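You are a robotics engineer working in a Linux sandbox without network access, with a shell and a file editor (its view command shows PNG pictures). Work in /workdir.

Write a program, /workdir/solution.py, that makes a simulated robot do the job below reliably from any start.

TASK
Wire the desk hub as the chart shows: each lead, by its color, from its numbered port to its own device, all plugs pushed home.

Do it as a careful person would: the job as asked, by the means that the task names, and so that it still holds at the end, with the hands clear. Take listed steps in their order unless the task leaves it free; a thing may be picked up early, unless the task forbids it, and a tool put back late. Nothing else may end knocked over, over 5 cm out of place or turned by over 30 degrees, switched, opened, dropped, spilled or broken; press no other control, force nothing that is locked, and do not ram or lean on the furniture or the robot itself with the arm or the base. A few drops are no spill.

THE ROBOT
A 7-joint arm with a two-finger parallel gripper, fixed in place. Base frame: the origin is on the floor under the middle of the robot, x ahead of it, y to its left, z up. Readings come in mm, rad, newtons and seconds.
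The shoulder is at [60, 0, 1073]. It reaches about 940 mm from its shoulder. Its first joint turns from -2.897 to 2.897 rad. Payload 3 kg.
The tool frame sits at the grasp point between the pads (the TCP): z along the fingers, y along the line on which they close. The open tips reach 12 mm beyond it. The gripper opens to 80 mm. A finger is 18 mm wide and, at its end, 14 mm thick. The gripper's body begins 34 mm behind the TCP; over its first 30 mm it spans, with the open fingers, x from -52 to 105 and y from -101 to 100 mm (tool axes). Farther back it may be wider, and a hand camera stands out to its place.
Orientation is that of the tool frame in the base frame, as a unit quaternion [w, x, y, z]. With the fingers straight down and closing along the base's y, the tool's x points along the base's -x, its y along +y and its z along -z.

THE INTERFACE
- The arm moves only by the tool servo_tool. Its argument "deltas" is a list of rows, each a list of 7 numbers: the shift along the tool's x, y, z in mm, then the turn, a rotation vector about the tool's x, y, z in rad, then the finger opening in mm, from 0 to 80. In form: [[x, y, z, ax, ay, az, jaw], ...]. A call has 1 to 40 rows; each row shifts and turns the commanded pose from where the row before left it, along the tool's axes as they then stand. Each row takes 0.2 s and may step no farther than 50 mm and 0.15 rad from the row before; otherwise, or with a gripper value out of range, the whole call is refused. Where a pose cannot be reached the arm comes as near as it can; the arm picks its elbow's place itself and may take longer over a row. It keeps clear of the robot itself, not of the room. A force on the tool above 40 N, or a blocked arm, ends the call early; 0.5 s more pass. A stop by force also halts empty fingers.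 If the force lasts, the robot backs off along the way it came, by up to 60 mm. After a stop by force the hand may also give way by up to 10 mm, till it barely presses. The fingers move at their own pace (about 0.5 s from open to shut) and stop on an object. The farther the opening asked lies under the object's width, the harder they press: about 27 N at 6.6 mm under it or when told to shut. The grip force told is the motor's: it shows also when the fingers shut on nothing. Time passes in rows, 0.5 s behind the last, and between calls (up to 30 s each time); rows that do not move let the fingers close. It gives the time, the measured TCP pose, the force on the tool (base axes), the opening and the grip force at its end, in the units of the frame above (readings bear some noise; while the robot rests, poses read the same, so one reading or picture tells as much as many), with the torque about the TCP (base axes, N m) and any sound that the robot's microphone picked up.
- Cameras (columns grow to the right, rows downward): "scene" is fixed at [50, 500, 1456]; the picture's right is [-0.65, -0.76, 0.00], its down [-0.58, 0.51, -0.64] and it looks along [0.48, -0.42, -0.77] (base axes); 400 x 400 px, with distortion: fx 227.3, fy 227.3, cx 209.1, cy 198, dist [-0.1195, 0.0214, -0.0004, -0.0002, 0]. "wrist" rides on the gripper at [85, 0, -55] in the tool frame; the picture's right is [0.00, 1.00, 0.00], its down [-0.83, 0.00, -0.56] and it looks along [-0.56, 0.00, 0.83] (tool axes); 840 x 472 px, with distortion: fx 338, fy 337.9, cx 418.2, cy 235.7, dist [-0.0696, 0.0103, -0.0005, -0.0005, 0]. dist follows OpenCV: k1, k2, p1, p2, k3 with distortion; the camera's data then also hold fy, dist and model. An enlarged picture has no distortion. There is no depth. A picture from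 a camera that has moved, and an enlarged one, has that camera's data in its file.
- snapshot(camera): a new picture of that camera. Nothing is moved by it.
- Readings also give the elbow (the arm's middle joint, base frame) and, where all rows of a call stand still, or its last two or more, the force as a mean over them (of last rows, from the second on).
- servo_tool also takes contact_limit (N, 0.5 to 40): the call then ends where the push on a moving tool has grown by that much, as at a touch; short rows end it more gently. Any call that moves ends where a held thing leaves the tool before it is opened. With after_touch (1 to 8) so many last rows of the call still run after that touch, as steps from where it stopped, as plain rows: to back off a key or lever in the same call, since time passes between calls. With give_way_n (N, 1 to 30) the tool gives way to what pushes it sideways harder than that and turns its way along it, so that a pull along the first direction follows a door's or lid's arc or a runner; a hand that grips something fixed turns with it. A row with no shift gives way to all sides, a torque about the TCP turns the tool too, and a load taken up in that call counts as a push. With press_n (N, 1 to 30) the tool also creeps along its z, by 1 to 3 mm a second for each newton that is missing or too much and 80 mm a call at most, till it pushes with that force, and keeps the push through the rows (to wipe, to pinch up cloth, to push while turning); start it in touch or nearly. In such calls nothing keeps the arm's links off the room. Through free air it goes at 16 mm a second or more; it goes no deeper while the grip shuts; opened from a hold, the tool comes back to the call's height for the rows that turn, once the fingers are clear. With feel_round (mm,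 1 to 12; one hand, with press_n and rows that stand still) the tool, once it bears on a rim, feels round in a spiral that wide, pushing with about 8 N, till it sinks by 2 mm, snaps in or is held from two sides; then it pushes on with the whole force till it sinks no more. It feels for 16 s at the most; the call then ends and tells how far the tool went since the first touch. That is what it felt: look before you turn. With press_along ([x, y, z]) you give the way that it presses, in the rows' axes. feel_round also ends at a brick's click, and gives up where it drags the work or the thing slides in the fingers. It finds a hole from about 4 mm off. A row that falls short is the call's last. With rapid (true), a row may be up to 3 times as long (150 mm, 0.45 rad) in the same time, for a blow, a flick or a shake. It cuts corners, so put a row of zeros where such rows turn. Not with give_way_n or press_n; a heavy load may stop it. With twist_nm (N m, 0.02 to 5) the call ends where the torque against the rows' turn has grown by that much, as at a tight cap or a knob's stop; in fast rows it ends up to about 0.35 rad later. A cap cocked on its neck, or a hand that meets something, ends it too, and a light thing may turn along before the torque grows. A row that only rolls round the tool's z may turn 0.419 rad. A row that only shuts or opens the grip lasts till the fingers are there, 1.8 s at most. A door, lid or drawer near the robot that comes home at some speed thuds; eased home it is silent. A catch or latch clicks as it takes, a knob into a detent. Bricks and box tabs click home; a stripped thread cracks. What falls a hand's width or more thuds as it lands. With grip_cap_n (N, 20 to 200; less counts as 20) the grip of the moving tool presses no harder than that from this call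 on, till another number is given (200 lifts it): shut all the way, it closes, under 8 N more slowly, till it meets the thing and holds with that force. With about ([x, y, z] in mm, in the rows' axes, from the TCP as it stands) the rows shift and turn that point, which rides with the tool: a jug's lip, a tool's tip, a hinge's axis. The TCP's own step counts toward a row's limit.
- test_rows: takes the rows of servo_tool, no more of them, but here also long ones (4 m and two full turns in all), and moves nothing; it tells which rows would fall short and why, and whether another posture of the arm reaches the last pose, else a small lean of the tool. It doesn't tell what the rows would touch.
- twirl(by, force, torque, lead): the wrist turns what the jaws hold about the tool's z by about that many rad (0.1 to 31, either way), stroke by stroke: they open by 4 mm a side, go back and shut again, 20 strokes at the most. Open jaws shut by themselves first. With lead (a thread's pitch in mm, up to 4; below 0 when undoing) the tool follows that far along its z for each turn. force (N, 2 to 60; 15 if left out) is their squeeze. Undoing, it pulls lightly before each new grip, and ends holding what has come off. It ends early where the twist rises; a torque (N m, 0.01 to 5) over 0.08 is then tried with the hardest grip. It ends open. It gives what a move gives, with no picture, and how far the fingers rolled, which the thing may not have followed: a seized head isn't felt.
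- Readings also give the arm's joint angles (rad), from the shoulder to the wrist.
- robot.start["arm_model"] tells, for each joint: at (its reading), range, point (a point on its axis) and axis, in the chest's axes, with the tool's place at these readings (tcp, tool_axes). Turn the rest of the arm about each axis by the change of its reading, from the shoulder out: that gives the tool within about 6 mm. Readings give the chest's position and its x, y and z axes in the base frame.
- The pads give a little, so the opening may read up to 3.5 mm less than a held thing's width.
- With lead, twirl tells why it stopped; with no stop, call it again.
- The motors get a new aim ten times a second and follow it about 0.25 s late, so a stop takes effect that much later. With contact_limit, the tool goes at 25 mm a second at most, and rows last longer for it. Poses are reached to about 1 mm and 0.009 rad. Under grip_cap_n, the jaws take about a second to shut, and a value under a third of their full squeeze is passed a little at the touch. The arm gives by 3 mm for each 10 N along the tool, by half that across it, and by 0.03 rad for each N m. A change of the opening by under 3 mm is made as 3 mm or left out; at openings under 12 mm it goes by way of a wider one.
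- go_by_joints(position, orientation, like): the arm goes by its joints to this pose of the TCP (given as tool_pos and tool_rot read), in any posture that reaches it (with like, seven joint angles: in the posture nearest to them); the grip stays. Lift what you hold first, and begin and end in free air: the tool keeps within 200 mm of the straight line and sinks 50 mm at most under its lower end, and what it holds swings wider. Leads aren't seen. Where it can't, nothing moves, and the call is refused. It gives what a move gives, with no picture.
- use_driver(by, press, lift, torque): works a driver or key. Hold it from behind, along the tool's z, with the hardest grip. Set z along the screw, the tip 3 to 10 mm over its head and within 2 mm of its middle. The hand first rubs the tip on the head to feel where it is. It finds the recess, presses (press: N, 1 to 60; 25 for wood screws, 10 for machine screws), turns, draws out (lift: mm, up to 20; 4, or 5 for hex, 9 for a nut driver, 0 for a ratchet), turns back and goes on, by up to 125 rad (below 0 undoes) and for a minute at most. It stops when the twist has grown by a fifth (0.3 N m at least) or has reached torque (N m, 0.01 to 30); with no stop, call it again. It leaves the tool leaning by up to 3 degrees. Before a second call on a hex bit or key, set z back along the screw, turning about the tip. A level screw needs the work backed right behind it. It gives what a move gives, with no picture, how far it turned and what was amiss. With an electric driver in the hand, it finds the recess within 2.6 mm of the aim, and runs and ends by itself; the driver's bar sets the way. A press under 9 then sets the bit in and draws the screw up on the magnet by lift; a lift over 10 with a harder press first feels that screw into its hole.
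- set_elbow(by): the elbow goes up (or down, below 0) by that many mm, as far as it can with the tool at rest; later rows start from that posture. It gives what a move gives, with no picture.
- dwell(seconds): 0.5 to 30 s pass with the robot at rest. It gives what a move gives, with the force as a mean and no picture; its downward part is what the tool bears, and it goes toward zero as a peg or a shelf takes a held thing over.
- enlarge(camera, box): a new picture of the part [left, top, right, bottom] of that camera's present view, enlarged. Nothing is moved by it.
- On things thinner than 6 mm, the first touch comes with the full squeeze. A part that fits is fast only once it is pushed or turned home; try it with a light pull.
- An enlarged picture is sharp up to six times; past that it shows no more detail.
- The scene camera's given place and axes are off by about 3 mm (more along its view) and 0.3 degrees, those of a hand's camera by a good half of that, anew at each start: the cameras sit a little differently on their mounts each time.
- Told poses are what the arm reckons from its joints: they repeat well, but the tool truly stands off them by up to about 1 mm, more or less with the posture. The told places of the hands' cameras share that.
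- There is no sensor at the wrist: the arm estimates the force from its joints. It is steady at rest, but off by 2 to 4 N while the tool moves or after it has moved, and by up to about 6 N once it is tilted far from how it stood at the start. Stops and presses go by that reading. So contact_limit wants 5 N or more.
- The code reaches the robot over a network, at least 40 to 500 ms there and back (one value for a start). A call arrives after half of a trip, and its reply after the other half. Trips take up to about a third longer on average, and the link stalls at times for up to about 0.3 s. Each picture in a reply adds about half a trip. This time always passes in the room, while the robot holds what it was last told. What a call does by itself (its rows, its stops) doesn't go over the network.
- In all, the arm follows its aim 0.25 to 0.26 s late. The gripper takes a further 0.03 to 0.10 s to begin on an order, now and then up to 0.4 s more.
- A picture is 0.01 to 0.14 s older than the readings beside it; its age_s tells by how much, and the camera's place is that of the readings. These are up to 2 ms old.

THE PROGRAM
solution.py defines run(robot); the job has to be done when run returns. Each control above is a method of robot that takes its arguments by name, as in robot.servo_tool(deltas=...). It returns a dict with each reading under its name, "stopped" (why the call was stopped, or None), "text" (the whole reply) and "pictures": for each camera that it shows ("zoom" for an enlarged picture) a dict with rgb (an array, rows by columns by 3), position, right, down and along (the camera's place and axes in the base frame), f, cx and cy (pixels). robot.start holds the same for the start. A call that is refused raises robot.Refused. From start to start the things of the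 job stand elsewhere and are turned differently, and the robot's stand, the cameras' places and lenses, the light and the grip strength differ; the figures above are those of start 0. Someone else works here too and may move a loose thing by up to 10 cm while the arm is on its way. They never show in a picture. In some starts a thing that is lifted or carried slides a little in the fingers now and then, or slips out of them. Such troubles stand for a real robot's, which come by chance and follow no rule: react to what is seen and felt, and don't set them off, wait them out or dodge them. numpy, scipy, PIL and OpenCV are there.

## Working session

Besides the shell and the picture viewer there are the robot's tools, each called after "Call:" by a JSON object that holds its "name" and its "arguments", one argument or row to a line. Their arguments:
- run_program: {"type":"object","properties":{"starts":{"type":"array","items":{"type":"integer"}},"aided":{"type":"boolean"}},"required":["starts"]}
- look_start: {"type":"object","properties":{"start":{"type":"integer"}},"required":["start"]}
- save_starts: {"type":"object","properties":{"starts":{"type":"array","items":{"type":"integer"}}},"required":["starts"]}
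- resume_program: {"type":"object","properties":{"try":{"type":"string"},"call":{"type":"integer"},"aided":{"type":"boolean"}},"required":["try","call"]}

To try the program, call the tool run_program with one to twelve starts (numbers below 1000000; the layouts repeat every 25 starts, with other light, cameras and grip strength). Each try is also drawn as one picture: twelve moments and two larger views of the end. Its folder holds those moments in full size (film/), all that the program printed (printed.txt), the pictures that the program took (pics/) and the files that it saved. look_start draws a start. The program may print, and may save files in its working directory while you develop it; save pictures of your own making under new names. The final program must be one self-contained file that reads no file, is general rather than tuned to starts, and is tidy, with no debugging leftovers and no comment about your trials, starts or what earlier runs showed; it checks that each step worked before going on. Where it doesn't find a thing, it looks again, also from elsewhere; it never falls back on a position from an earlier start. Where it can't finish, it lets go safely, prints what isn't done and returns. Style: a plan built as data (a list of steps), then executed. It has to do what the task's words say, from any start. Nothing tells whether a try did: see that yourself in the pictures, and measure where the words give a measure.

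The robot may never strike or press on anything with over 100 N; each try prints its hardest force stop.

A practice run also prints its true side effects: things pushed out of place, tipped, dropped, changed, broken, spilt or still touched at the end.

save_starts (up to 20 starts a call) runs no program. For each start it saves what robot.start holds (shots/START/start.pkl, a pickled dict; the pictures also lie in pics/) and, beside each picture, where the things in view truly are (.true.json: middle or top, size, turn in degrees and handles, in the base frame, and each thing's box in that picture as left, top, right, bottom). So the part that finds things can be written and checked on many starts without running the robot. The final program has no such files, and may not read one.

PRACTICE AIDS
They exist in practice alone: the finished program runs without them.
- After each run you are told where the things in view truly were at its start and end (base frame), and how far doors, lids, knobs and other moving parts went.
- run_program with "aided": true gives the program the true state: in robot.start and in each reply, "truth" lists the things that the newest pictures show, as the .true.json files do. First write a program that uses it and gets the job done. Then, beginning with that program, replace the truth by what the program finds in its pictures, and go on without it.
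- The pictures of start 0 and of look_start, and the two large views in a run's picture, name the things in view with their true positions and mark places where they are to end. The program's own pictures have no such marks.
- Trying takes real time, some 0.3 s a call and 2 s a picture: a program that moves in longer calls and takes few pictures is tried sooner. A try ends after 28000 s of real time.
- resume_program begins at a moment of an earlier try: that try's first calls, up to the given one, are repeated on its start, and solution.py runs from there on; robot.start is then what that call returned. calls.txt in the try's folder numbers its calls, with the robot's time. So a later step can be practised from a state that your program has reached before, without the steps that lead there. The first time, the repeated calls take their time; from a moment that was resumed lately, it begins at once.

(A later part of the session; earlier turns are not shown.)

```bash
cd /workdir && cat dev.py sm.py pv.py lg.sh build.sh; ls runs
```

```text
import pickle,sys,time
import glob,os,json
for f in sorted(glob.glob('/workdir/src/[a-g]*.py'),key=lambda f:f.replace('2_','~')): exec(compile(open(f).read(),f,'exec'))
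np.set_printoptions(precision=2,suppress=True,linewidth=200)
PAL=dict(red=(255,0,0),orange=(255,140,0),yellow=(255,255,0),green=(0,200,0),blue=(40,80,255),white=(255,255,255))
def paint(L):
    im=sum(L.masks[c][...,None]*np.array(PAL[c]) for c in COLORS)
    return np.where(L.known[...,None]>.5,im,im*.4+50)
def montage(ims,cols,k=1,rot=True,name='view/a.png'):
    ims=[cv2.resize(np.clip(i[::-1,::-1] if rot else i,0,255).astype(np.uint8),None,fx=k,fy=k,interpolation=cv2.INTER_AREA if k<1 else cv2.INTER_CUBIC) for i in ims]
    h=max(i.shape[0] for i in ims); w=max(i.shape[1] for i in ims)
    ims=[np.pad(i,((0,h-i.shape[0]+2),(0,w-i.shape[1]+2),(0,0)),constant_values=90) for i in ims]
    while len(ims)%cols: ims.append(np.zeros_like(ims[0]))
    cv2.imwrite('/workdir/'+name,np.vstack([np.hstack(ims[i:i+cols]) for i in range(0,len(ims),cols)])[:,:,::-1])

import pv
_P={}
def entry(run,n):
    if run not in _P: _P[run]=pv.pics(run)
    return _P[run][n]
def view_of(run,n):
    f,e=entry(run,n); d=json.load(open(f[:-4]+'.json')); d['rgb']=cv2.imread(f)[:,:,::-1]
    return View(d).moved(Pose(*e['frame']),Pose(*e['mount']))
class FakeArm(Arm):
    def __init__(self,frame): self.frame=frame
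SOCK={s.name:s for s in SOCKETS}
WIRING={c:(SOCK[f'port {i+1}'],SOCK[d]) for i,(c,d) in enumerate(zip('red white yellow green blue orange'.split(),'DRIVE LIGHT CARDS MIC FAN VIDEO'.split()))}
def draw_clutter(plug,clutter,grip=None,label='',k=1.5):
    im=np.zeros((260,260,3),np.uint8)+60; p=plug.pose.apply([-15,0,0])
    f=lambda q:(int(130-(q[1]-p[1])*k),int(130-(q[0]-p[0])*k))
    for q in clutter: cv2.circle(im,f(q),1,(255,255,255),-1)
    w=plug.width; poly=lambda pts,c:cv2.polylines(im,[np.array([f(q) for q in pts])],True,c,1)
    poly(plug.pose.apply([[0,w/2,0],[0,-w/2,0],[-29.5,-w/2,0],[-29.5,w/2,0]]),(255,0,0))
    if grip:
        for pose,o,c in zip(grip_poses(plug,grip),(grip.entry_opening,grip.opening),((0,255,0),(0,200,255))):
            for sg in(-1,1): poly(pose.apply([[a,sg*b,12] for a,b in((-9,o/2),(9,o/2),(9,o/2+14),(-9,o/2+14))]),c)
    cv2.putText(im,label,(4,16),0,.45,(255,255,0),1); return im
import sys,re
run=sys.argv[1]; bad='-b' in sys.argv
for st in [a for a in sys.argv[2:] if a[0]!='-']:
    print('==',st); L=open(f'runs/{run}_start{st}/log.txt').read().split('\n'); cur=None; ok=[]
    def flush():
        global cur
        if cur:
            s=' '.join(cur)
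            if bad and s.endswith('OK') and not re.search('POP|feel|STOP|tug|survey|LOST',s): ok.append(cur[0].split()[1])
            else:
                if ok: print('   ok:',' '.join(ok)); ok.clear()
                print(s)
        cur=None
    for l in L:
        m=re.match(r'> #(\d+) connect \[ (\S+)\]',l)
        if m: flush(); cur=[f'{m[1]} {m[2]}']; phase=''; continue
        if 'check_seats' in l:
            flush(); g=re.findall(r'(\w+>\w+):(\S+?)[ }]',l); print('   seats',re.search(r'#\d+',l)[0],' '.join(f'{a}:{b}' for a,b in g if b=='None' or float(b)>3.4)); continue
        if re.search('Error|Traceback',l): print(l[:200])
        if cur is None:
            if ' pop' in l and l.strip().startswith('#'): print('   POP',l[:70])
            continue
        if m:=re.search(r'locate  -> \[Plug\(\w+ \[\s*(\S+)\s+(\S+)\s+(\S+?)\s*\]@(\S+) w(\S+) m(\S+)',l): cur.append(f'({float(m[1]):.0f},{float(m[2]):.0f},{float(m[3]):.0f}@{m[4]} m{m[6][1:]})')
        elif 'locate  -> None' in l: cur.append('NOTFOUND')
        elif m:=re.search(r'truth #\d+ in plug axes \[\s*(\S+)\s+(\S+)\s+(\S+?)\s*\] dyaw (\S+)',l):
            if abs(float(m[2]))>2 or abs(float(m[1])+16)>4 or abs(float(m[4]))>6: cur.append(f'ERR[{m[1]},{m[2]},{m[3]},{m[4]}]')
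        elif m:=re.search(r'choose_grip  -> \[(\S+) (None|Grip\(Hold\(b(\d+)\S* a\S+ t(\d+)\S* y(\S+)\) o(\d+) ahead(\S+) eo\d+ (\w+))',l): cur.append('NOGRIP' if m[2]=='None' else f'c{float(m[1]):.0f} b{m[3]}t{m[4]}y{m[5]}a{m[7]}'+('' if m[8]=='final' else ' DRAG'))
        elif 'survey [' in l: cur.append('survey')
        elif m:=re.search(r'take  -> (\w+)',l): cur.append('w'+w if m[1]=='Hold' else f'blocked z{z}')
        elif m:=re.search(r'measure_hold  -> (.*)',l): cur.append('H:'+m[1][:44])
        elif m:=re.search(r'> #\d+ (plug_in|lay_down|turn_over|reseat)',l): phase=m[1]; cur.append(m[1]) if m[1]!='plug_in' else 0
        elif m:=re.search(r'connect  -> (\w+)',l): cur.append('OK' if m[1]=='True' else 'x')
        elif m:=re.match(r'\s+#(\d+) t\d+ \w+ p\[\s*(\S+)\s+(\S+)\s+(\S+?)\s*\] F\[(.*?)\] w(\S+)',l):
            w=m[6]; z=m[4]
            if ' pop' in l: cur.append(f'POP#{m[1]}')
            if 'feel_round' in l: cur.append('feel')
            if 'passed its limit' in l: cur.append(f'STOP#{m[1]}')
            if 'left the tool' in l: cur.append(f'LOST#{m[1]}')
            if "'contact_limit': 10.0" in l and 'stopped' in l and 'left the' not in l: cur.append(f'tug#{m[1]}')
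    flush()
    if ok: print('   ok:',' '.join(ok))
import sys,cv2,numpy as np,glob,os,pickle
# pv.py RUN cols scale n n n ... -> view/a.png (rotated so that faces are at top)
def pics(r):
    e=[x for x in pickle.load(open(f'runs/{r}/log.pkl','rb')) if x['kind'] in('snapshot','enlarge')]
    f=sorted([x for x in glob.glob(f'runs/{r}/pics/*.png') if not os.path.basename(x).startswith('000')],key=lambda s:int(os.path.basename(s).split('_')[0]))
    return {a['n']:(b,a) for a,b in zip(e,f)}
if __name__=='__main__':
  run,cols,k=sys.argv[1],int(sys.argv[2]),float(sys.argv[3]); ims=[]; cache={}
  for n in sys.argv[4:]:
    r=run
    if ':' in n: r,n=n.split(':'); r=run.split('_')[0]+'_start'+r
    if r not in cache: cache[r]=pics(r)
    n=min(cache[r],key=lambda m:abs(m-int(n))); f=cache[r][n][0]
    im=cv2.imread(f)[::-1,::-1]
    if 'wrist' in f: im=im[110:]
    else: im=cv2.resize(im,None,fx=570/im.shape[1],fy=570/im.shape[1],interpolation=cv2.INTER_AREA)
    im=cv2.resize(im,None,fx=k,fy=k,interpolation=cv2.INTER_AREA if k<1 else cv2.INTER_CUBIC)
    g=130/max(np.median(im),20); im=np.clip(im*min(g,2.5),0,255).astype(np.uint8)
    cv2.putText(im,f'{r.split("start")[1]}:{n}',(4,16),0,.55,(0,255,255),2); ims.append(im)
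  h=max(i.shape[0] for i in ims); w=max(i.shape[1] for i in ims)
  ims=[np.pad(i,((0,h-i.shape[0]+2),(0,w-i.shape[1]+2),(0,0)),constant_values=90) for i in ims]
  while len(ims)%cols: ims.append(np.zeros_like(ims[0]))
  cv2.imwrite('view/a.png',np.vstack([np.hstack(ims[i:i+cols]) for i in range(0,len(ims),cols)]))
#!/bin/bash
# lg.sh RUN from to : log lines between call numbers
awk -v a=$2 -v b=$3 '{ if (match($0,/#[0-9]+/)) n=substr($0,RSTART+1,RLENGTH-1)+0; if ($1!="truth") m=n; if (m>=a && m<=b) print }' runs/$1/log.txt | cut -c1-${4:-200}
#!/bin/bash
# build.sh [final]
cd /workdir; cat src/a_base.py src/b_rig.py src/b2_fit.py src/c_chart.py src/d_leads.py $(ls src/d2_*.py 2>/dev/null) src/e_arm.py src/f_grip.py src/g_job.py > solution.py
[ "$1" = final ] || cat src/z_dev.py >> solution.py
python3 -c "import ast;ast.parse(open('solution.py').read())" && wc -l solution.py
002_start1
004_start0
005_start0
006_start0
007_start0
008_start0
008_start1
008_start12
008_start13
008_start16
008_start17
008_start18
008_start22
008_start3
008_start6
008_start7
008_start8
009_start0
010_start0
010_start17
011_start0
011_start1
011_start10
011_start17
011_start2
011_start3
011_start4
011_start5
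011_start6
011_start7
011_start8
011_start9
```

```bash
cd /workdir && ls runs/011_start1 runs/011_start1/film; python3 sm.py 011 1 3 6 | cut -c1-220
```

```text
runs/011_start1:
calls.txt
film
film.png
log.pkl
log.txt
pics
printed.txt
solution.py

runs/011_start1/film:
00_0s.png
01_25s.png
02_65s.png
03_93s.png
04_121s.png
05_154s.png
06_216s.png
07_271s.png
08_335s.png
09_415s.png
10_571s.png
11_665s.png
== 1
30 red>DRIVE (-96,95,6@-12 m.004) c1 b24t25y0a0 w13.2 OK
57 red>port1 (-119,33,6@-46 m.004) c0 b20t20y0a0 w16.2 OK
82 orange>VIDEO (-95,-91,6@12 m.003) c0 b20t20y0a0 w13.2 OK
109 orange>port6 (-118,-32,5@46 m.005) c0 b20t20y0a0 w16.2 OK
134 white>LIGHT (-96,138,6@-8 m.004) c5 b20t20y0a40 w13.2 feel OK
167 white>port2 (-211,-6,6@-73 m.003) c0 b20t20y0a0 w16.2 OK
193 blue>FAN (-76,-200,5@6 m.002) c3 b28t29y0a0 w13.2 OK
218 blue>port5 (-64,-143,6@3 m.004) c2 b17t20y0a0 w16.2 OK
245 yellow>port3 (-155,239,6@-5 m.004) c1 b28t20y0a0 w16.2 OK
272 yellow>CARDS (-157,308,5@74 m.003) c1 b17t20y0a0 w13.2 OK
299 green>port4 (-158,-267,5@11 m.003) c0 b20t20y0a0 w16.2 OK
325 green>MIC (-151,-333,5@-72 m.003) c0 b20t20y0a0 w13.2 OK
   seats #361 
== 3
30 red>DRIVE (-110,74,6@-18 m.004) c1 b24t25y0a0 w12.9 OK
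56 red>port1 (-121,17,5@-71 m.003) c0 b20t20y0a0 w15.9 OK
85 blue>FAN (-34,-159,6@14 m.003) c3 b28t29y0a0 w12.9 OK
110 blue>port5 (-50,-98,6@35 m.004) c1 b24t20y0a0 w15.9 feel OK
135 orange>VIDEO (-123,-79,6@6 m.003) c0 b20t20y0a0 w12.9 OK
160 orange>port6 (-132,-14,6@53 m.003) c0 b20t20y0a0 w15.9 OK
187 white>port2 (-79,151,6@10 m.003) c1 b17t20y0a0 w15.9 OK
213 white>LIGHT (-94,211,5@19 m.017) c6 b24t20y0a40 w12.9 OK
240 yellow>port3 (-64,268,6@8 m.004) c5 b20t20y0a40 w15.9 OK
268 yellow>CARDS (-60,316,6@46 m.003) c32 b31t25y0a-28 w2.4 x
286 yellow>CARDS (-62,332,6@61 m.004) c56 b17t29y-24a8 w12.9 POP#312 OK
   seats #321 red>DRIVE:None
321 green>port4 (-120,-274,6@20 m.003) c1 b24t20y0a0 w15.9 OK
347 green>MIC (-109,-330,5@-62 m.002) c5 b20t20y0a40 w12.9 OK
   seats #383 
383 red>DRIVE survey (-19,346,6@8 m.004) c1 b24t25y0a0 w12.9 OK
   seats #430 
== 6
32 red>DRIVE (-9,60,6@-2 m.003) c1 b24t25y0a0 w13.2 OK
58 red>port1 (-36,16,5@-36 m.004) c2 b20t20y12a0 w16.1 OK
84 blue>FAN (-68,-178,5@10 m.002) c3 b28t29y0a0 w13.0 OK
111 blue>port5 (-77,-113,5@30 m.004) c0 b20t20y0a0 w16.1 OK
136 orange>VIDEO (-119,-71,5@9 m.004) c0 b20t20y0a0 w13.0 feel OK
161 orange>port6 (-130,-6,6@52 m.003) c0 b20t20y0a0 w16.1 OK
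186 white>port2 (-123,149,6@23 m.017) c4 b20t20y0a26 w16.1 OK
213 white>LIGHT (-128,190,5@28 m.002) c3 b31t20y0a0 w13.2 OK
239 yellow>port3 (-162,237,5@-7 m.004) c0 b20t20y0a0 w16.1 OK
264 yellow>CARDS (-160,307,6@74 m.003) c0 b20t20y0a0 w13.0 OK
290 green>port4 (-132,-297,6@-83 m.003) c5 b20t20y0a40 w16.1 OK
326 green>MIC (-194,-344,5@-86 m.003) c0 b20t20y0a0 w13.0 OK
   seats #362 
```

```bash
cd /workdir && python3 - <<'E'
import pickle
d=pickle.load(open('runs/011_start1/log.pkl','rb'))
print([ (x['n'],x['kind'][0]) for x in d][:60])
print(d[10].get('truth')[:3])
E
head -40 runs/011_start10/log.txt | cut -c1-250
```

```text
[(3, 's'), (6, 's'), (8, 's'), (10, 's'), (12, 's'), (14, 's'), (17, 's'), (20, 's'), (22, 's'), (24, 's'), (26, 's'), (28, 's'), (30, 's'), (33, 's'), (35, 's'), (37, 's'), (37, 'l'), (40, 's'), (49, 'e'), (59, 's'), (61, 's'), (63, 's'), (63, 'l'), (66, 's'), (75, 'e'), (84, 's'), (86, 's'), (88, 's'), (88, 'l'), (91, 's'), (100, 'e'), (111, 's'), (113, 's'), (115, 's'), (115, 'l'), (118, 's'), (127, 'e'), (136, 's'), (138, 's'), (140, 's'), (142, 's'), (144, 's'), (146, 's'), (146, 'l'), (149, 's'), (160, 'e'), (169, 's'), (171, 's'), (173, 's'), (173, 'l'), (177, 's'), (186, 'e'), (195, 's'), (197, 's'), (199, 's'), (199, 'l'), (202, 's'), (211, 'e'), (220, 's'), (222, 's')]
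[{'name': 'red lead', 'centre': [451.0, 287.0, 742.0], 'corners': [[406.0, 230.0, 742.0], [550.0, 314.0, 745.0], [517.0, 365.0, 745.0], [376.0, 263.0, 742.0]], 'top_z': 745.0}, {'name': 'red wide plug', 'centre': [568.0, 327.0, 745.0], 'size': [17.0, 11.0, 49.0], 'yaw': -57.0, 'tilt': 90, 'foot_top_z': [740.0, 751.0]}, {'name': 'red small plug', 'centre': [535.0, 376.0, 745.0], 'size': [14.0, 11.0, 46.0], 'yaw': -57.0, 'tilt': 90, 'foot_top_z': [740.0, 751.0]}]
  < #0 spot_hub  -> [0.02 [102.7 666.2 740. ]@58] 
      REFUSED go_by_joints it found no way there; nothing moved
      #1 t3 servo p[-145.7  347.1 1100.2] F[1.3 0.6 1.9] w80.0    q[ 1.  -0.9  0.9  2.4  0.7  1.3  0.9]
      #2 t5 servo p[-145.7  347.1 1100.2] F[1.4 0.6 1.9] w80.0    q[ 1.  -0.9  0.9  2.4  0.7  1.3  0.9]
      #3 t6 servo p[-145.7  347.1 1100.2] F[1.3 0.6 1.9] w80.0    q[ 1.  -0.9  0.9  2.4  0.7  1.3  0.9]
      REFUSED go_by_joints it found no way there; nothing moved
      #4 t7 servo p[-145.7  347.1 1100.2] F[1.3 0.6 1.9] w80.0    q[ 1.  -0.9  0.9  2.4  0.7  1.3  0.9]
      #5 t9 servo p[-145.7  347.1 1100.2] F[1.3 0.5 1.8] w80.0    q[ 1.  -0.9  0.9  2.4  0.7  1.3  0.9]
      #6 t10 servo p[-145.7  347.1 1100.2] F[1.4 0.6 1.9] w80.0    q[ 1.  -0.9  0.9  2.4  0.7  1.3  0.9]
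      REFUSED go_by_joints it found no way there; nothing moved
      #7 t11 servo p[-145.7  347.1 1100.2] F[1.3 0.6 1.9] w80.0    q[ 1.  -0.9  0.9  2.4  0.7  1.3  0.9]
      #8 t12 servo p[-145.7  347.1 1100.2] F[1.4 0.6 1.9] w80.0    q[ 1.  -0.9  0.9  2.4  0.7  1.3  0.9]
      #9 t14 servo p[-145.7  347.1 1100.2] F[1.3 0.6 1.8] w80.0    q[ 1.  -0.9  0.9  2.4  0.7  1.3  0.9]
  < #10 spot_hub  -> [0.12 [235.6 620.5 740. ]@93] 
      REFUSED go_by_joints it found no way there; nothing moved
      #11 t16 servo p[-105.4  357.7 1092.6] F[-1.  -0.6  0.3] w80.0    q[ 1.  -0.9  0.9  2.5  0.6  1.2  0.7]
      #12 t19 servo p[ -36.1  376.8 1078.8] F[ 1.  -0.6 -1.9] w80.0    q[ 0.5 -1.4  1.   2.5  1.   1.6 -0.2]
      #13 t20 servo p[ -36.4  376.8 1078.9] F[ 0.9 -0.6 -1.9] w80.0    q[ 0.5 -1.4  1.   2.5  1.   1.6 -0.2]
  < #14 spot_hub  -> [0.06 [247.5 653.5 740. ]@90] 
      REFUSED go_by_joints it found no way there; nothing moved
      #15 t24 servo p[ -97.6  348.4 1073.7] F[ 1.6  0.9 -0.1] w80.0    q[ 0.7 -1.4  1.   2.6  1.1  1.6 -0.4]
      #16 t25 servo p[ -97.4  348.5 1073.7] F[ 1.6  0.9 -0.1] w80.0    q[ 0.7 -1.4  1.   2.6  1.1  1.6 -0.4]
      #17 t26 servo p[ -97.4  348.5 1073.7] F[ 1.5  0.9 -0.1] w80.0    q[ 0.7 -1.4  1.   2.6  1.1  1.6 -0.4]
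      REFUSED go_by_joints it found no way there; nothing moved
      #18 t28 servo p[ -97.4  348.5 1073.7] F[ 1.5  0.9 -0.1] w80.0    q[ 0.7 -1.4  1.   2.6  1.1  1.6 -0.4]
      #19 t29 servo p[ -97.4  348.5 1073.7] F[ 1.5  0.9 -0.1] w80.0    q[ 0.7 -1.4  1.   2.6  1.1  1.6 -0.4]
      #20 t30 servo p[ -97.4  348.5 1073.7] F[ 1.5  0.9 -0.1] w80.0    q[ 0.7 -1.4  1.   2.6  1.1  1.6 -0.4]
  < #21 spot_hub  -> [0.22 [249.7 648.2 740. ]@88] 
      REFUSED go_by_joints it found no way there; nothing moved
      #22 t33 servo p[-280.4  279.3  317. ] F[-0.1  0.4  1.2] w80.0    q[ 0.5 -1.3  1.   2.6  1.1  1.5 -0.6]
      #23 t34 servo p[-280.6  279.5  317. ] F[-0.2  0.5  1.3] w80.0    q[ 0.5 -1.3  1.   2.6  1.1  1.5 -0.6]
      #24 t35 servo p[-280.6  279.5  317. ] F[-0.2  0.5  1.3] w80.0    q[ 0.5 -1.3  1.   2.6  1.1  1.5 -0.6]
      REFUSED go_by_joints it found no way there; nothing moved
      #25 t37 servo p[-280.6  279.5  317. ] F[-0.2  0.5  1.3] w80.0    q[ 0.5 -1.3  1.   2.6  1.1  1.5 -0.6]
      #26 t38 servo p[-280.6  279.5  317. ] F[-0.2  0.4  1.4] w80.0    q[ 0.5 -1.3  1.   2.6  1.1  1.5 -0.6]
      #27 t39 servo p[-280.6  279.5  317. ] F[-0.2  0.5  1.4] w80.0    q[ 0.5 -1.3  1.   2.6  1.1  1.5 -0.6]
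      REFUSED go_by_joints it found no way there; nothing moved
      #29 t42 servo p[-280.6  279.5  317. ] F[-0.2  0.4  1.4] w80.0    q[ 0.5 -1.3  1.   2.6  1.1  1.5 -0.6]
      #30 t43 servo p[-280.6  279.5  317. ] F[-0.2  0.5  1.3] w80.0    q[ 0.5 -1.3  1.   2.6  1.1  1.5 -0.6]
      #31 t44 servo p[-280.6  279.5  317. ] F[-0.2  0.5  1.4] w80.0    q[ 0.5 -1.3  1.   2.6  1.1  1.5 -0.6]
```

View /workdir/runs/011_start1/film.png

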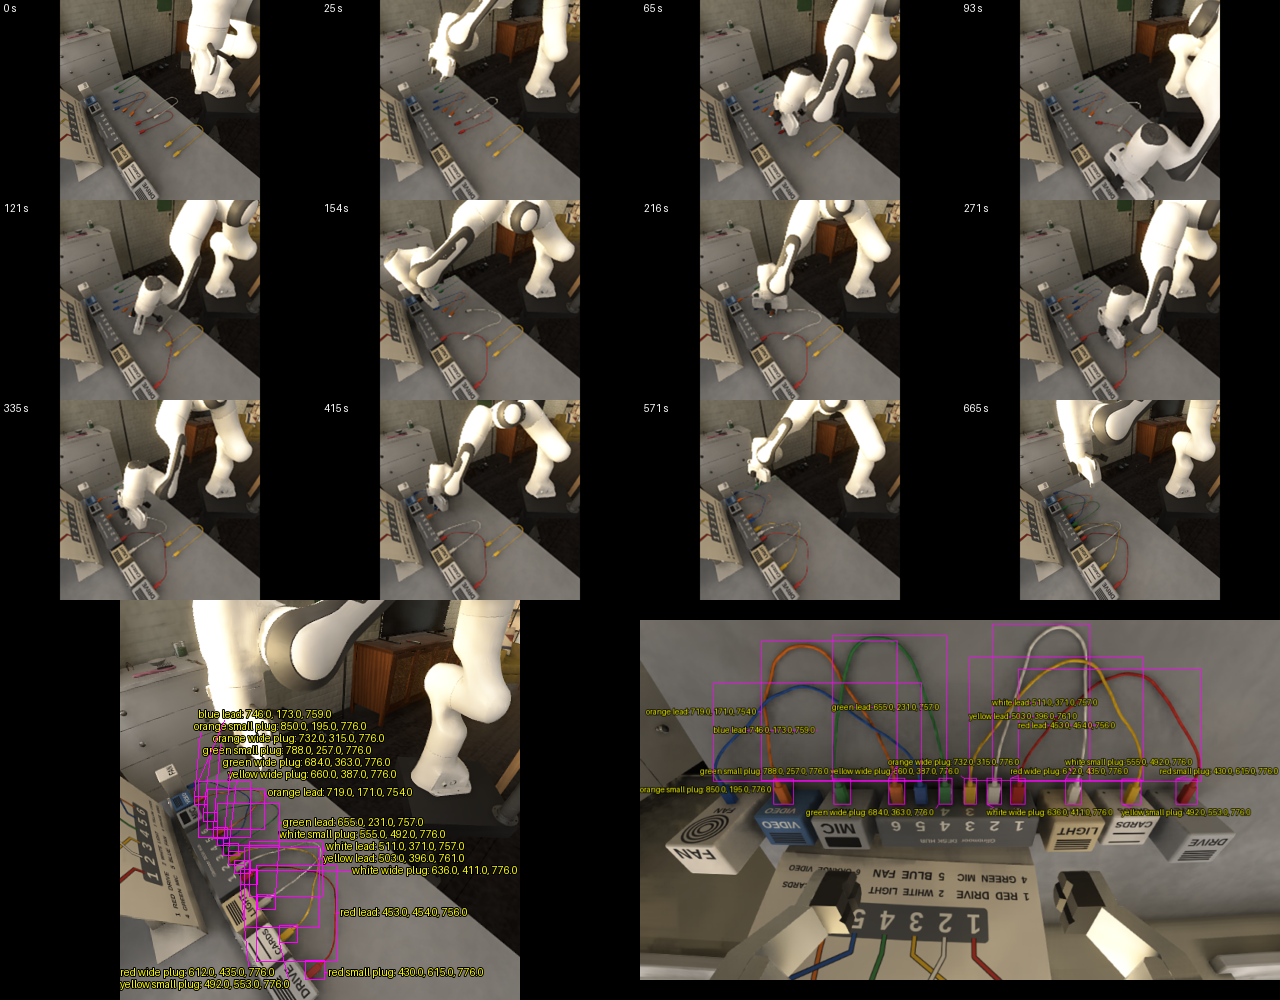

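```bash
cd /workdir && head -12 runs/011_start10/calls.txt | cut -c1-300; cat runs/011_start10/printed.txt | head; python3 - <<'E'
import pickle,numpy as np
for s in range(30):
    d=pickle.load(open(f'shots/{s}/start.pkl','rb'))
    print(s,np.round(d['tool_pos']),np.round(d['tool_rot'],2),np.round(d['joint angles'],2))
d=pickle.load(open(f'shots/10/start.pkl','rb'))
print(d['arm_model'])
E
cat ik.py
```

```text
1 3.4 s servo_tool
2 4.6 s servo_tool
3 5.8 s servo_tool
4 7.4 s servo_tool
5 8.6 s servo_tool
6 9.7 s servo_tool
7 11.3 s servo_tool
8 12.5 s servo_tool
9 13.8 s servo_tool
10 14.2 s snapshot
11 16.5 s servo_tool
12 19.2 s servo_tool
Not done: the hub or its chart was not found; no lead is plugged in.
0 [ 503.  -75. 1032.] [0. 0. 1. 0.] [-0.03 -0.25 -0.13  2.45 -0.04  0.94 -0.14]
1 [ 321.  364. 1088.] [0. 0. 1. 0.] [ 1.17 -0.32 -0.2   2.36 -0.07  1.09  1.01]
2 [ 237.  386. 1075.] [0. 0. 1. 0.] [ 1.13 -0.37  0.02  2.45  0.01  1.06  1.14]
3 [-159.  502. 1034.] [0. 0. 1. 0.] [ 2.06  0.04 -0.08  2.12  0.    0.98  1.98]
4 [ 373.  209. 1098.] [ 0. -0.  1.  0.] [ 0.59 -0.56  0.    2.54  0.    1.15  0.58]
5 [ 414.  253. 1047.] [ 0. -0.  1.  0.] [ 0.59 -0.31  0.03  2.47  0.01  0.98  0.61]
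6 [ 402.   85. 1095.] [0. 0. 1. 0.] [ 0.23 -0.64  0.01  2.61  0.01  1.17  0.24]
7 [ 291.  379. 1030.] [0. 0. 1. 0.] [ 1.01 -0.26  0.01  2.47  0.    0.93  1.02]
8 [ 357. -427. 1049.] [-0.  0.  1.  0.] [-0.94 -0.06 -0.03  2.2  -0.    1.   -0.96]
9 [ 404.  155. 1013.] [0. 0. 1. 0.] [ 0.4  -0.45  0.02  2.69  0.01  0.9   0.41]
10 [-123.  365. 1114.] [-0.  0.  1. -0.] [ 0.95 -0.79  0.88  2.39  0.6   1.37  1.52]
11 [ 392.  122. 1091.] [0. 0. 1. 0.] [ 0.34 -0.63  0.01  2.62  0.01  1.16  0.35]
12 [ 256.  426. 1098.] [ 0.  0.  1. -0.] [ 1.13 -0.26  0.01  2.28  0.    1.12  1.14]
13 [ -82. -459. 1075.] [0. 0. 1. 0.] [-1.83 -0.2  -0.04  2.29 -0.01  1.06 -1.86]
14 [ 130.  464. 1064.] [0. 0. 1. 0.] [ 1.35 -0.22  0.07  2.34  0.02  1.02  1.41]
15 [ 466.  246. 1107.] [0. 0. 1. 0.] [ 0.52 -0.24  0.02  2.25  0.    1.14  0.54]
16 [ 143.  500. 1062.] [0. 0. 1. 0.] [ 1.39 -0.11  0.02  2.22  0.    1.03  1.41]
17 [ 398.  393. 1029.] [0. 0. 1. 0.] [ 0.86 -0.04  0.    2.23  0.    0.95  0.86]
18 [ 373.  253. 1090.] [ 0. -0.  1. -0.] [ 0.67 -0.46  0.01  2.49  0.    1.11  0.67]
19 [ 523.   27. 1062.] [0. 0. 1. 0.] [ 0.04 -0.24  0.01  2.36  0.    1.02  0.06]
20 [ -93.  476. 1096.] [0. 0. 1. 0.] [ 1.04 -0.24  0.79  2.18  0.18  1.13  1.74]
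21 [ 233.  454. 1095.] [0. 0. 1. 0.] [ 1.2  -0.2   0.    2.23  0.    1.11  1.21]
22 [ 120.  474. 1059.] [0. 0. 1. 0.] [ 1.31 -0.2   0.13  2.32  0.03  1.01  1.42]
23 [ 432.  140. 1012.] [0. 0. 1. 0.] [ 0.32 -0.38  0.04  2.63  0.02  0.89  0.35]
24 [ 176.  361. 1109.] [0. 0. 1. 0.] [ 1.25 -0.55  0.01  2.51  0.    1.18  1.26]
25 [ 335.  448. 1082.] [0. 0. 1. 0.] [ 1.02 -0.07  0.    2.13  0.    1.09  1.02]
26 [ 214.  459. 1032.] [0. 0. 1. 0.] [ 1.25 -0.14  0.    2.34  0.    0.94  1.25]
27 [ 351.  436. 1051.] [0. 0. 1. 0.] [ 0.98 -0.05  0.    2.18  0.    1.01  0.98]
28 [ 148.  372. 1007.] [0. 0. 1. 0.] [ 1.31 -0.42  0.03  2.68  0.01  0.88  1.33]
29 [ 513.  194. 1044.] [0. 0. 1. 0.] [ 0.4  -0.13  0.    2.3  -0.    0.97  0.4 ]
{'at': [0.94667, -0.78767, 0.88349, 2.38499, 0.59655, 1.36729, 1.52001], 'range': [[-2.86234, 2.86234], [-1.72788, 1.72788], [-2.86234, 2.86234], [0.10472, 3.03687], [-2.86234, 2.86234], [-0.57596, 3.12414], [-3.64774, 2.07694]], 'point': [[60.0, 0.0, 0.0], [60.0, 0.0, 0.0], [-70.9, -181.7, 222.9], [-101.0, -114.5, 260.0], [-127.2, 277.2, 248.5], [-127.2, 277.2, 248.5], [-122.9, 364.9, 141.3]], 'axis': [[0.0, 0.0, 1.0], [-0.8115, 0.5844, 0.0], [-0.4141, -0.5751, 0.7055], [-0.8335, -0.0718, -0.5478], [0.0501, 0.9776, -0.2044], [-0.9987, 0.0518, 0.0026], [-0.0027, -0.0022, -1.0]], 'slides': [False, False, False, False, False, False, False], 'tcp': [-123.2, 364.7, 41.3], 'tool_axes': [[-1.0, 0.001, 0.0027], [0.001, 1.0, -0.0022], [-0.0027, -0.0022, -1.0]]}
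import pickle
exec(open('src/a_base.py').read())
M=pickle.load(open('shots/0/start.pkl','rb'))['arm_model']
at=np.array(M['at']);P=np.array(M['point'])+[0,0,1073];A=np.array(M['axis']);A/=np.linalg.norm(A,axis=1)[:,None];rng=np.array(M['range'])
def fk(q):
    T=Pose(np.zeros(3),np.eye(3))
    for i in range(7):
        R=Rotation.from_rotvec(A[i]*(q[i]-at[i])).as_matrix(); T=T@Pose(P[i]-R@P[i],R)
    return T@Pose(np.array(M['tcp'])+[0,0,1073],np.array(M['tool_axes']).T)
def ik(T,q0=None,w3=0.5):
    d=T.p-SHOULDER; az=np.arctan2(d[1],d[0])
    if q0 is None: q0=np.array([az,.6,0,1.6,0.2,.6,np.clip(wrap(az-T.yaw),-2,2)])
    def res(q):
        F=fk(q); return np.r_[F.p-T.p,300*Rotation.from_matrix(F.R@T.R.T).as_rotvec(),w3*q[2]]
    r=least_squares(res,q0,bounds=(rng[:,0],rng[:,1])); return r.x,np.linalg.norm(r.fun[:6])
if __name__=='__main__':
  for nm,rig in (('6',level_pose([363,600,740],np.radians(90))),('17',level_pose([311,658,740],np.radians(90))),('1',level_pose([683,382,740],np.radians(45))),('14',level_pose([609,460,740],np.radians(45)))):
    for y,tilts in((-340,(30,34)),(-252,(20,30))):
      for t in tilts:
        out=[]
        for roll in (0,8,15,22,30):
            T=rig@Pose(np.array([-20,y,36.]),turn_about(0,-np.radians(roll)))@hand_pose([0,0,10],0,t)
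            q,e=ik(T); out.append(f'{roll}: j4={q[3]:.2f} e={e:.1f}')
        print(nm,y,t,' | '.join(out))
```

View /workdir/runs/011_start10/film.png

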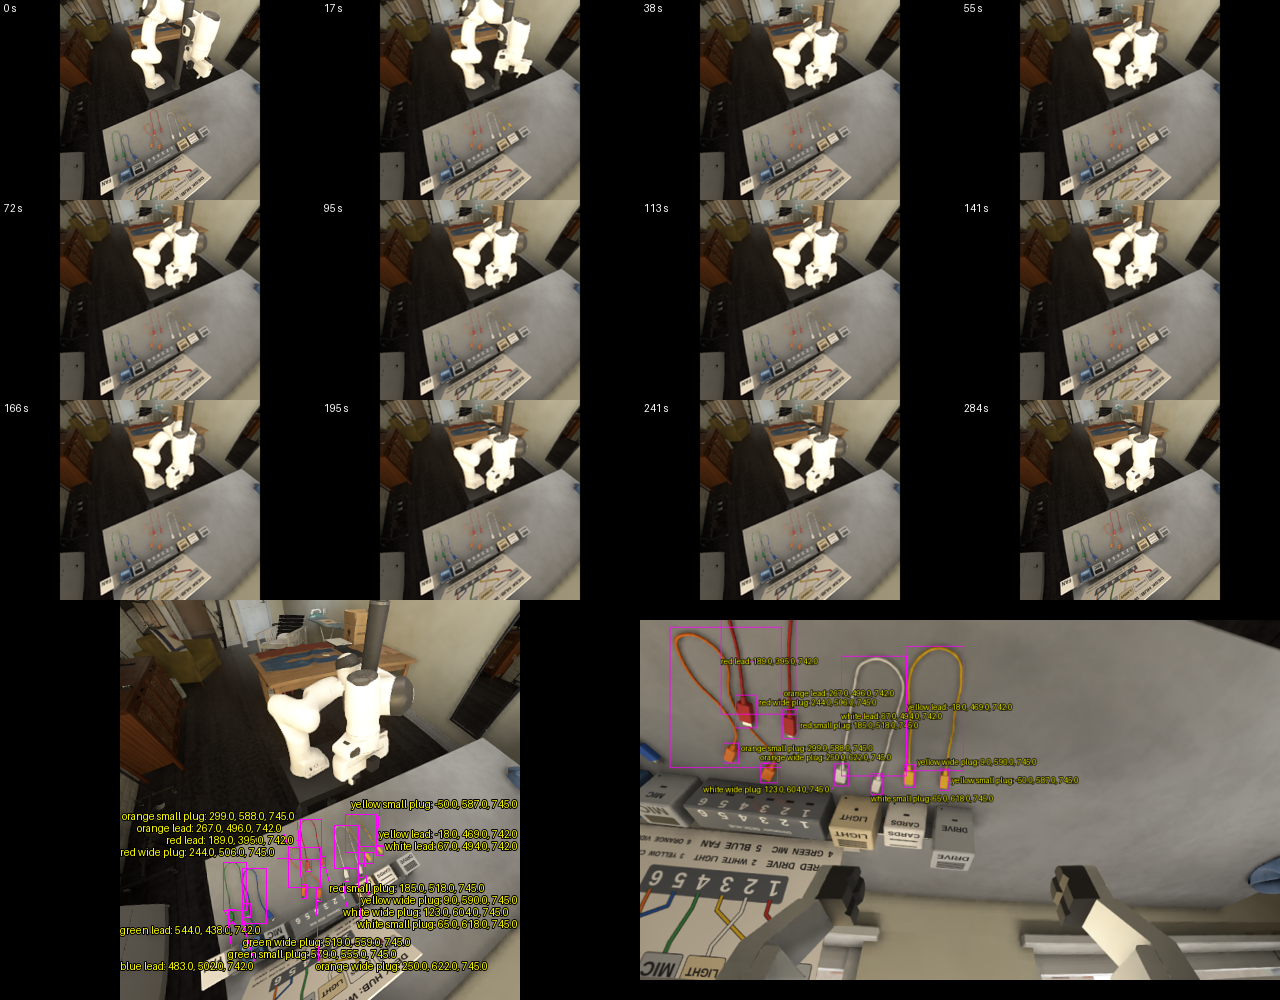

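```bash
cd /workdir && sed -n 40,140p runs/011_start10/log.txt | grep -v "^      #.*servo" | cut -c1-160 | uniq -c | head -40; grep -c REFUSED runs/011_start*/log.txt; python3 - <<'E'
import pickle,numpy as np
for s in (0,3,10,13,20):
    d=pickle.load(open(f'shots/{s}/start.pkl','rb'))
    print(s,np.round(d['pictures']['scene']['position']),d['elbow'])
E
```

```text
     10       REFUSED go_by_joints it found no way there; nothing moved
      1   < #66 search_rig  -> [[ 2. -7.  0.]@2 0.27] 
      1   < #66 measure_rig  -> False 
      1   rig [261.3 654.4 739.4]@90 mount [ 0.   1.  -3.3]
      2       REFUSED go_by_joints it found no way there; nothing moved
      1   < #73 spot_hub  -> [0.25 [255.3 645.7 740. ]@92] 
     12       REFUSED go_by_joints it found no way there; nothing moved
runs/011_start0/log.txt:0
runs/011_start1/log.txt:0
runs/011_start10/log.txt:63
runs/011_start17/log.txt:0
runs/011_start2/log.txt:0
runs/011_start3/log.txt:1
runs/011_start4/log.txt:0
runs/011_start5/log.txt:0
runs/011_start6/log.txt:0
runs/011_start7/log.txt:0
runs/011_start8/log.txt:0
runs/011_start9/log.txt:35
0 [  50.  500. 1456.] [60.9, -11.1, 1399.2]
3 [ 400.  650. 1456.] [21.1, 86.1, 1386.1]
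10 [ 220.  650. 1456.] [-100.9, -114.1, 1333.0]
13 [ 220. -650. 1456.] [52.0, -16.0, 1398.9]
20 [ 400. -500. 1296.] [-0.1, 15.0, 1394.0]
```

```bash
cd /workdir && python3 - <<'E'
import pickle,numpy as np,cv2
ims=[]
for s in range(25):
    d=pickle.load(open(f'shots/{s}/start.pkl','rb'))
    im=np.array(d['pictures']['scene']['rgb']).astype(np.uint8)
    im=cv2.resize(im,(300,300),interpolation=cv2.INTER_AREA)
    im=np.clip(255*(im/255.)**0.7,0,255).astype(np.uint8)
    cv2.putText(im,f"{s} {np.round(d['pictures']['scene']['position']).astype(int)}",(3,14),0,.45,(255,255,0),1); ims.append(im)
cv2.imwrite('view/a.png',np.vstack([np.hstack(ims[i:i+5]) for i in range(0,25,5)])[:,:,::-1])
E
grep -n -B2 -A2 REFUSED runs/011_start9/log.txt | cut -c1-170 | head -50; grep -n -B2 -A2 REFUSED runs/011_start3/log.txt | cut -c1-170
```

```text
320-  < #304 note_plugs [[v294 v296 v298 v300 v302 v304] white] -> {} 
321-  < #304 survey  -> None 
322:      REFUSED go_by_joints it found no way there; nothing moved
323-      #311 t489 servo p[-205.8  417.4  157.2] F[-0.4 -1.2 -2. ] w79.5    q[ 0.9  0.   1.1  2.6 -0.2  0.5  0.6]
324-  < #312 note_plugs [[v308 v310 v312] yellow] -> {[yellow small]:Plug(yellow [-179.2  342.     6. ]@90 w14.1 m0.003 roll2 pitch-4)} 
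--
478-  < #455 survey  -> None 
479-  > #455 survey [ [-150 -370]]
480:      REFUSED go_by_joints it found no way there; nothing moved
481-      #468 t703 servo p[-289.9  380.   223.4] F[-0.3 -0.8 -0.7] w80.0    q[-0.2  0.6  2.2  2.7 -0.5  0.9  0.9]
482-  < #479 note_plugs [[v457 v459 v461 v463 v465 v467 v469 v471 v473 v475 v477 v479] red] -> {[red wide]:Plug(red [-62.4  31.1   5.9]@-52 w17.0 m0.023 roll-1 pitch2)} 
--
487-  < #479 note_plugs [[v457 v459 v461 v463 v465 v467 v469 v471 v473 v475 v477 v479] white] -> {[white wide]:Plug(white [-395.6  451.7    4.8]@88 w16.0 m0.067 roll-13 p
488-  < #479 survey  -> None 
489:      REFUSED go_by_joints it found no way there; nothing moved
490-      #483 t724 servo p[-355.3  250.7  157.2] F[-0.9 -1.4 -0.8] w80.0    
491-      #484 t724 servo p[-355.3  250.7  157.2] F[-0.8 -1.3 -0.9] w80.0    
492-      #485 t725 servo p[-355.3  250.7  157.2] F[-0.8 -1.3 -0.9] w80.0    
493:      REFUSED go_by_joints it found no way there; nothing moved
494-      #487 t726 servo p[-355.3  250.7  157.2] F[-0.8 -1.3 -0.9] w80.0    
495-      #488 t727 servo p[-355.3  250.7  157.2] F[-0.8 -1.3 -0.9] w80.0    
496-      #489 t727 servo p[-355.3  250.7  157.2] F[-0.8 -1.3 -0.9] w80.0    
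497:      REFUSED go_by_joints it found no way there; nothing moved
498-      #491 t728 servo p[-355.3  250.7  157.2] F[-0.8 -1.3 -0.8] w80.0    
499-      #492 t729 servo p[-355.3  250.7  157.2] F[-0.8 -1.3 -0.9] w80.0    
500-      #493 t730 servo p[-355.3  250.7  157.2] F[-0.8 -1.3 -0.9] w80.0    
501:      REFUSED go_by_joints it found no way there; nothing moved
502-      #494 t731 servo p[-355.3  250.7  157.2] F[-0.8 -1.3 -0.9] w80.0    
503-      #495 t732 servo p[-355.3  250.7  157.2] F[-0.8 -1.3 -0.9] w80.0    
--
507-    truth #497 in plug axes [-404.2 -368.3  -19.1] dyaw -92.8 tilt 98
508-  < #497 choose_grip  -> [32.76 Grip(Hold(b31.0 a10.1 t25.0 y0) o22 ahead0 eo22 final)] 
509:      REFUSED go_by_joints it found no way there; nothing moved
510-      #498 t734 servo p[-355.3  250.7  157.2] F[-0.7 -1.4 -0.9] w80.0    
511-      #499 t735 servo p[-355.3  250.7  157.2] F[-0.7 -1.4 -0.9] w80.0    
512-      #500 t736 servo p[-355.3  250.7  157.2] F[-0.8 -1.3 -0.9] w80.0    
513:      REFUSED go_by_joints it found no way there; nothing moved
514-      #501 t737 servo p[-355.3  250.7  157.2] F[-0.8 -1.4 -0.8] w80.0    
515-      #502 t737 servo p[-355.3  250.7  157.2] F[-0.8 -1.3 -0.8] w80.0    
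--
529-  < #514 connect  -> False 
530-> #514 connect [ white>port2]
531:      REFUSED go_by_joints it found no way there; nothing moved
532-      #515 t748 servo p[-355.5  250.6  159.2] F[-1.3 -0.3 -0.7] w80.0    
533-      #516 t749 servo p[-355.5  250.6  159.2] F[-1.3 -0.3 -0.7] w80.0    
534-      #517 t750 servo p[-355.5  250.6  159.2] F[-1.3 -0.3 -0.7] w80.0    
535:      REFUSED go_by_joints it found no way there; nothing moved
536-      #519 t751 servo p[-355.5  250.6  159.2] F[-1.3 -0.3 -0.8] w80.0    
537-      #520 t752 servo p[-355.5  250.6  159.2] F[-1.3 -0.3 -0.7] w80.0    
538-      #521 t752 servo p[-355.5  250.6  159.2] F[-1.3 -0.3 -0.8] w80.0    
419-    truth #403 in plug axes [-16.3   0.4  -1.2] dyaw -0.4 tilt 90
420-  < #403 choose_grip  -> [1.23 Grip(Hold(b24.0 a10.1 t25.0 y0) o28 ahead0 eo28 final)] 
421:      REFUSED go_by_joints it found no way there; nothing moved
422-      #404 t663 servo p[-41.6 343.4 146.2] F[ 0.7 -0.2  0.3] w80.1    
423-      #405 t665 servo p[-42.5 343.5  80. ] F[ 0.7 -0.7  1.4] w27.9    
```

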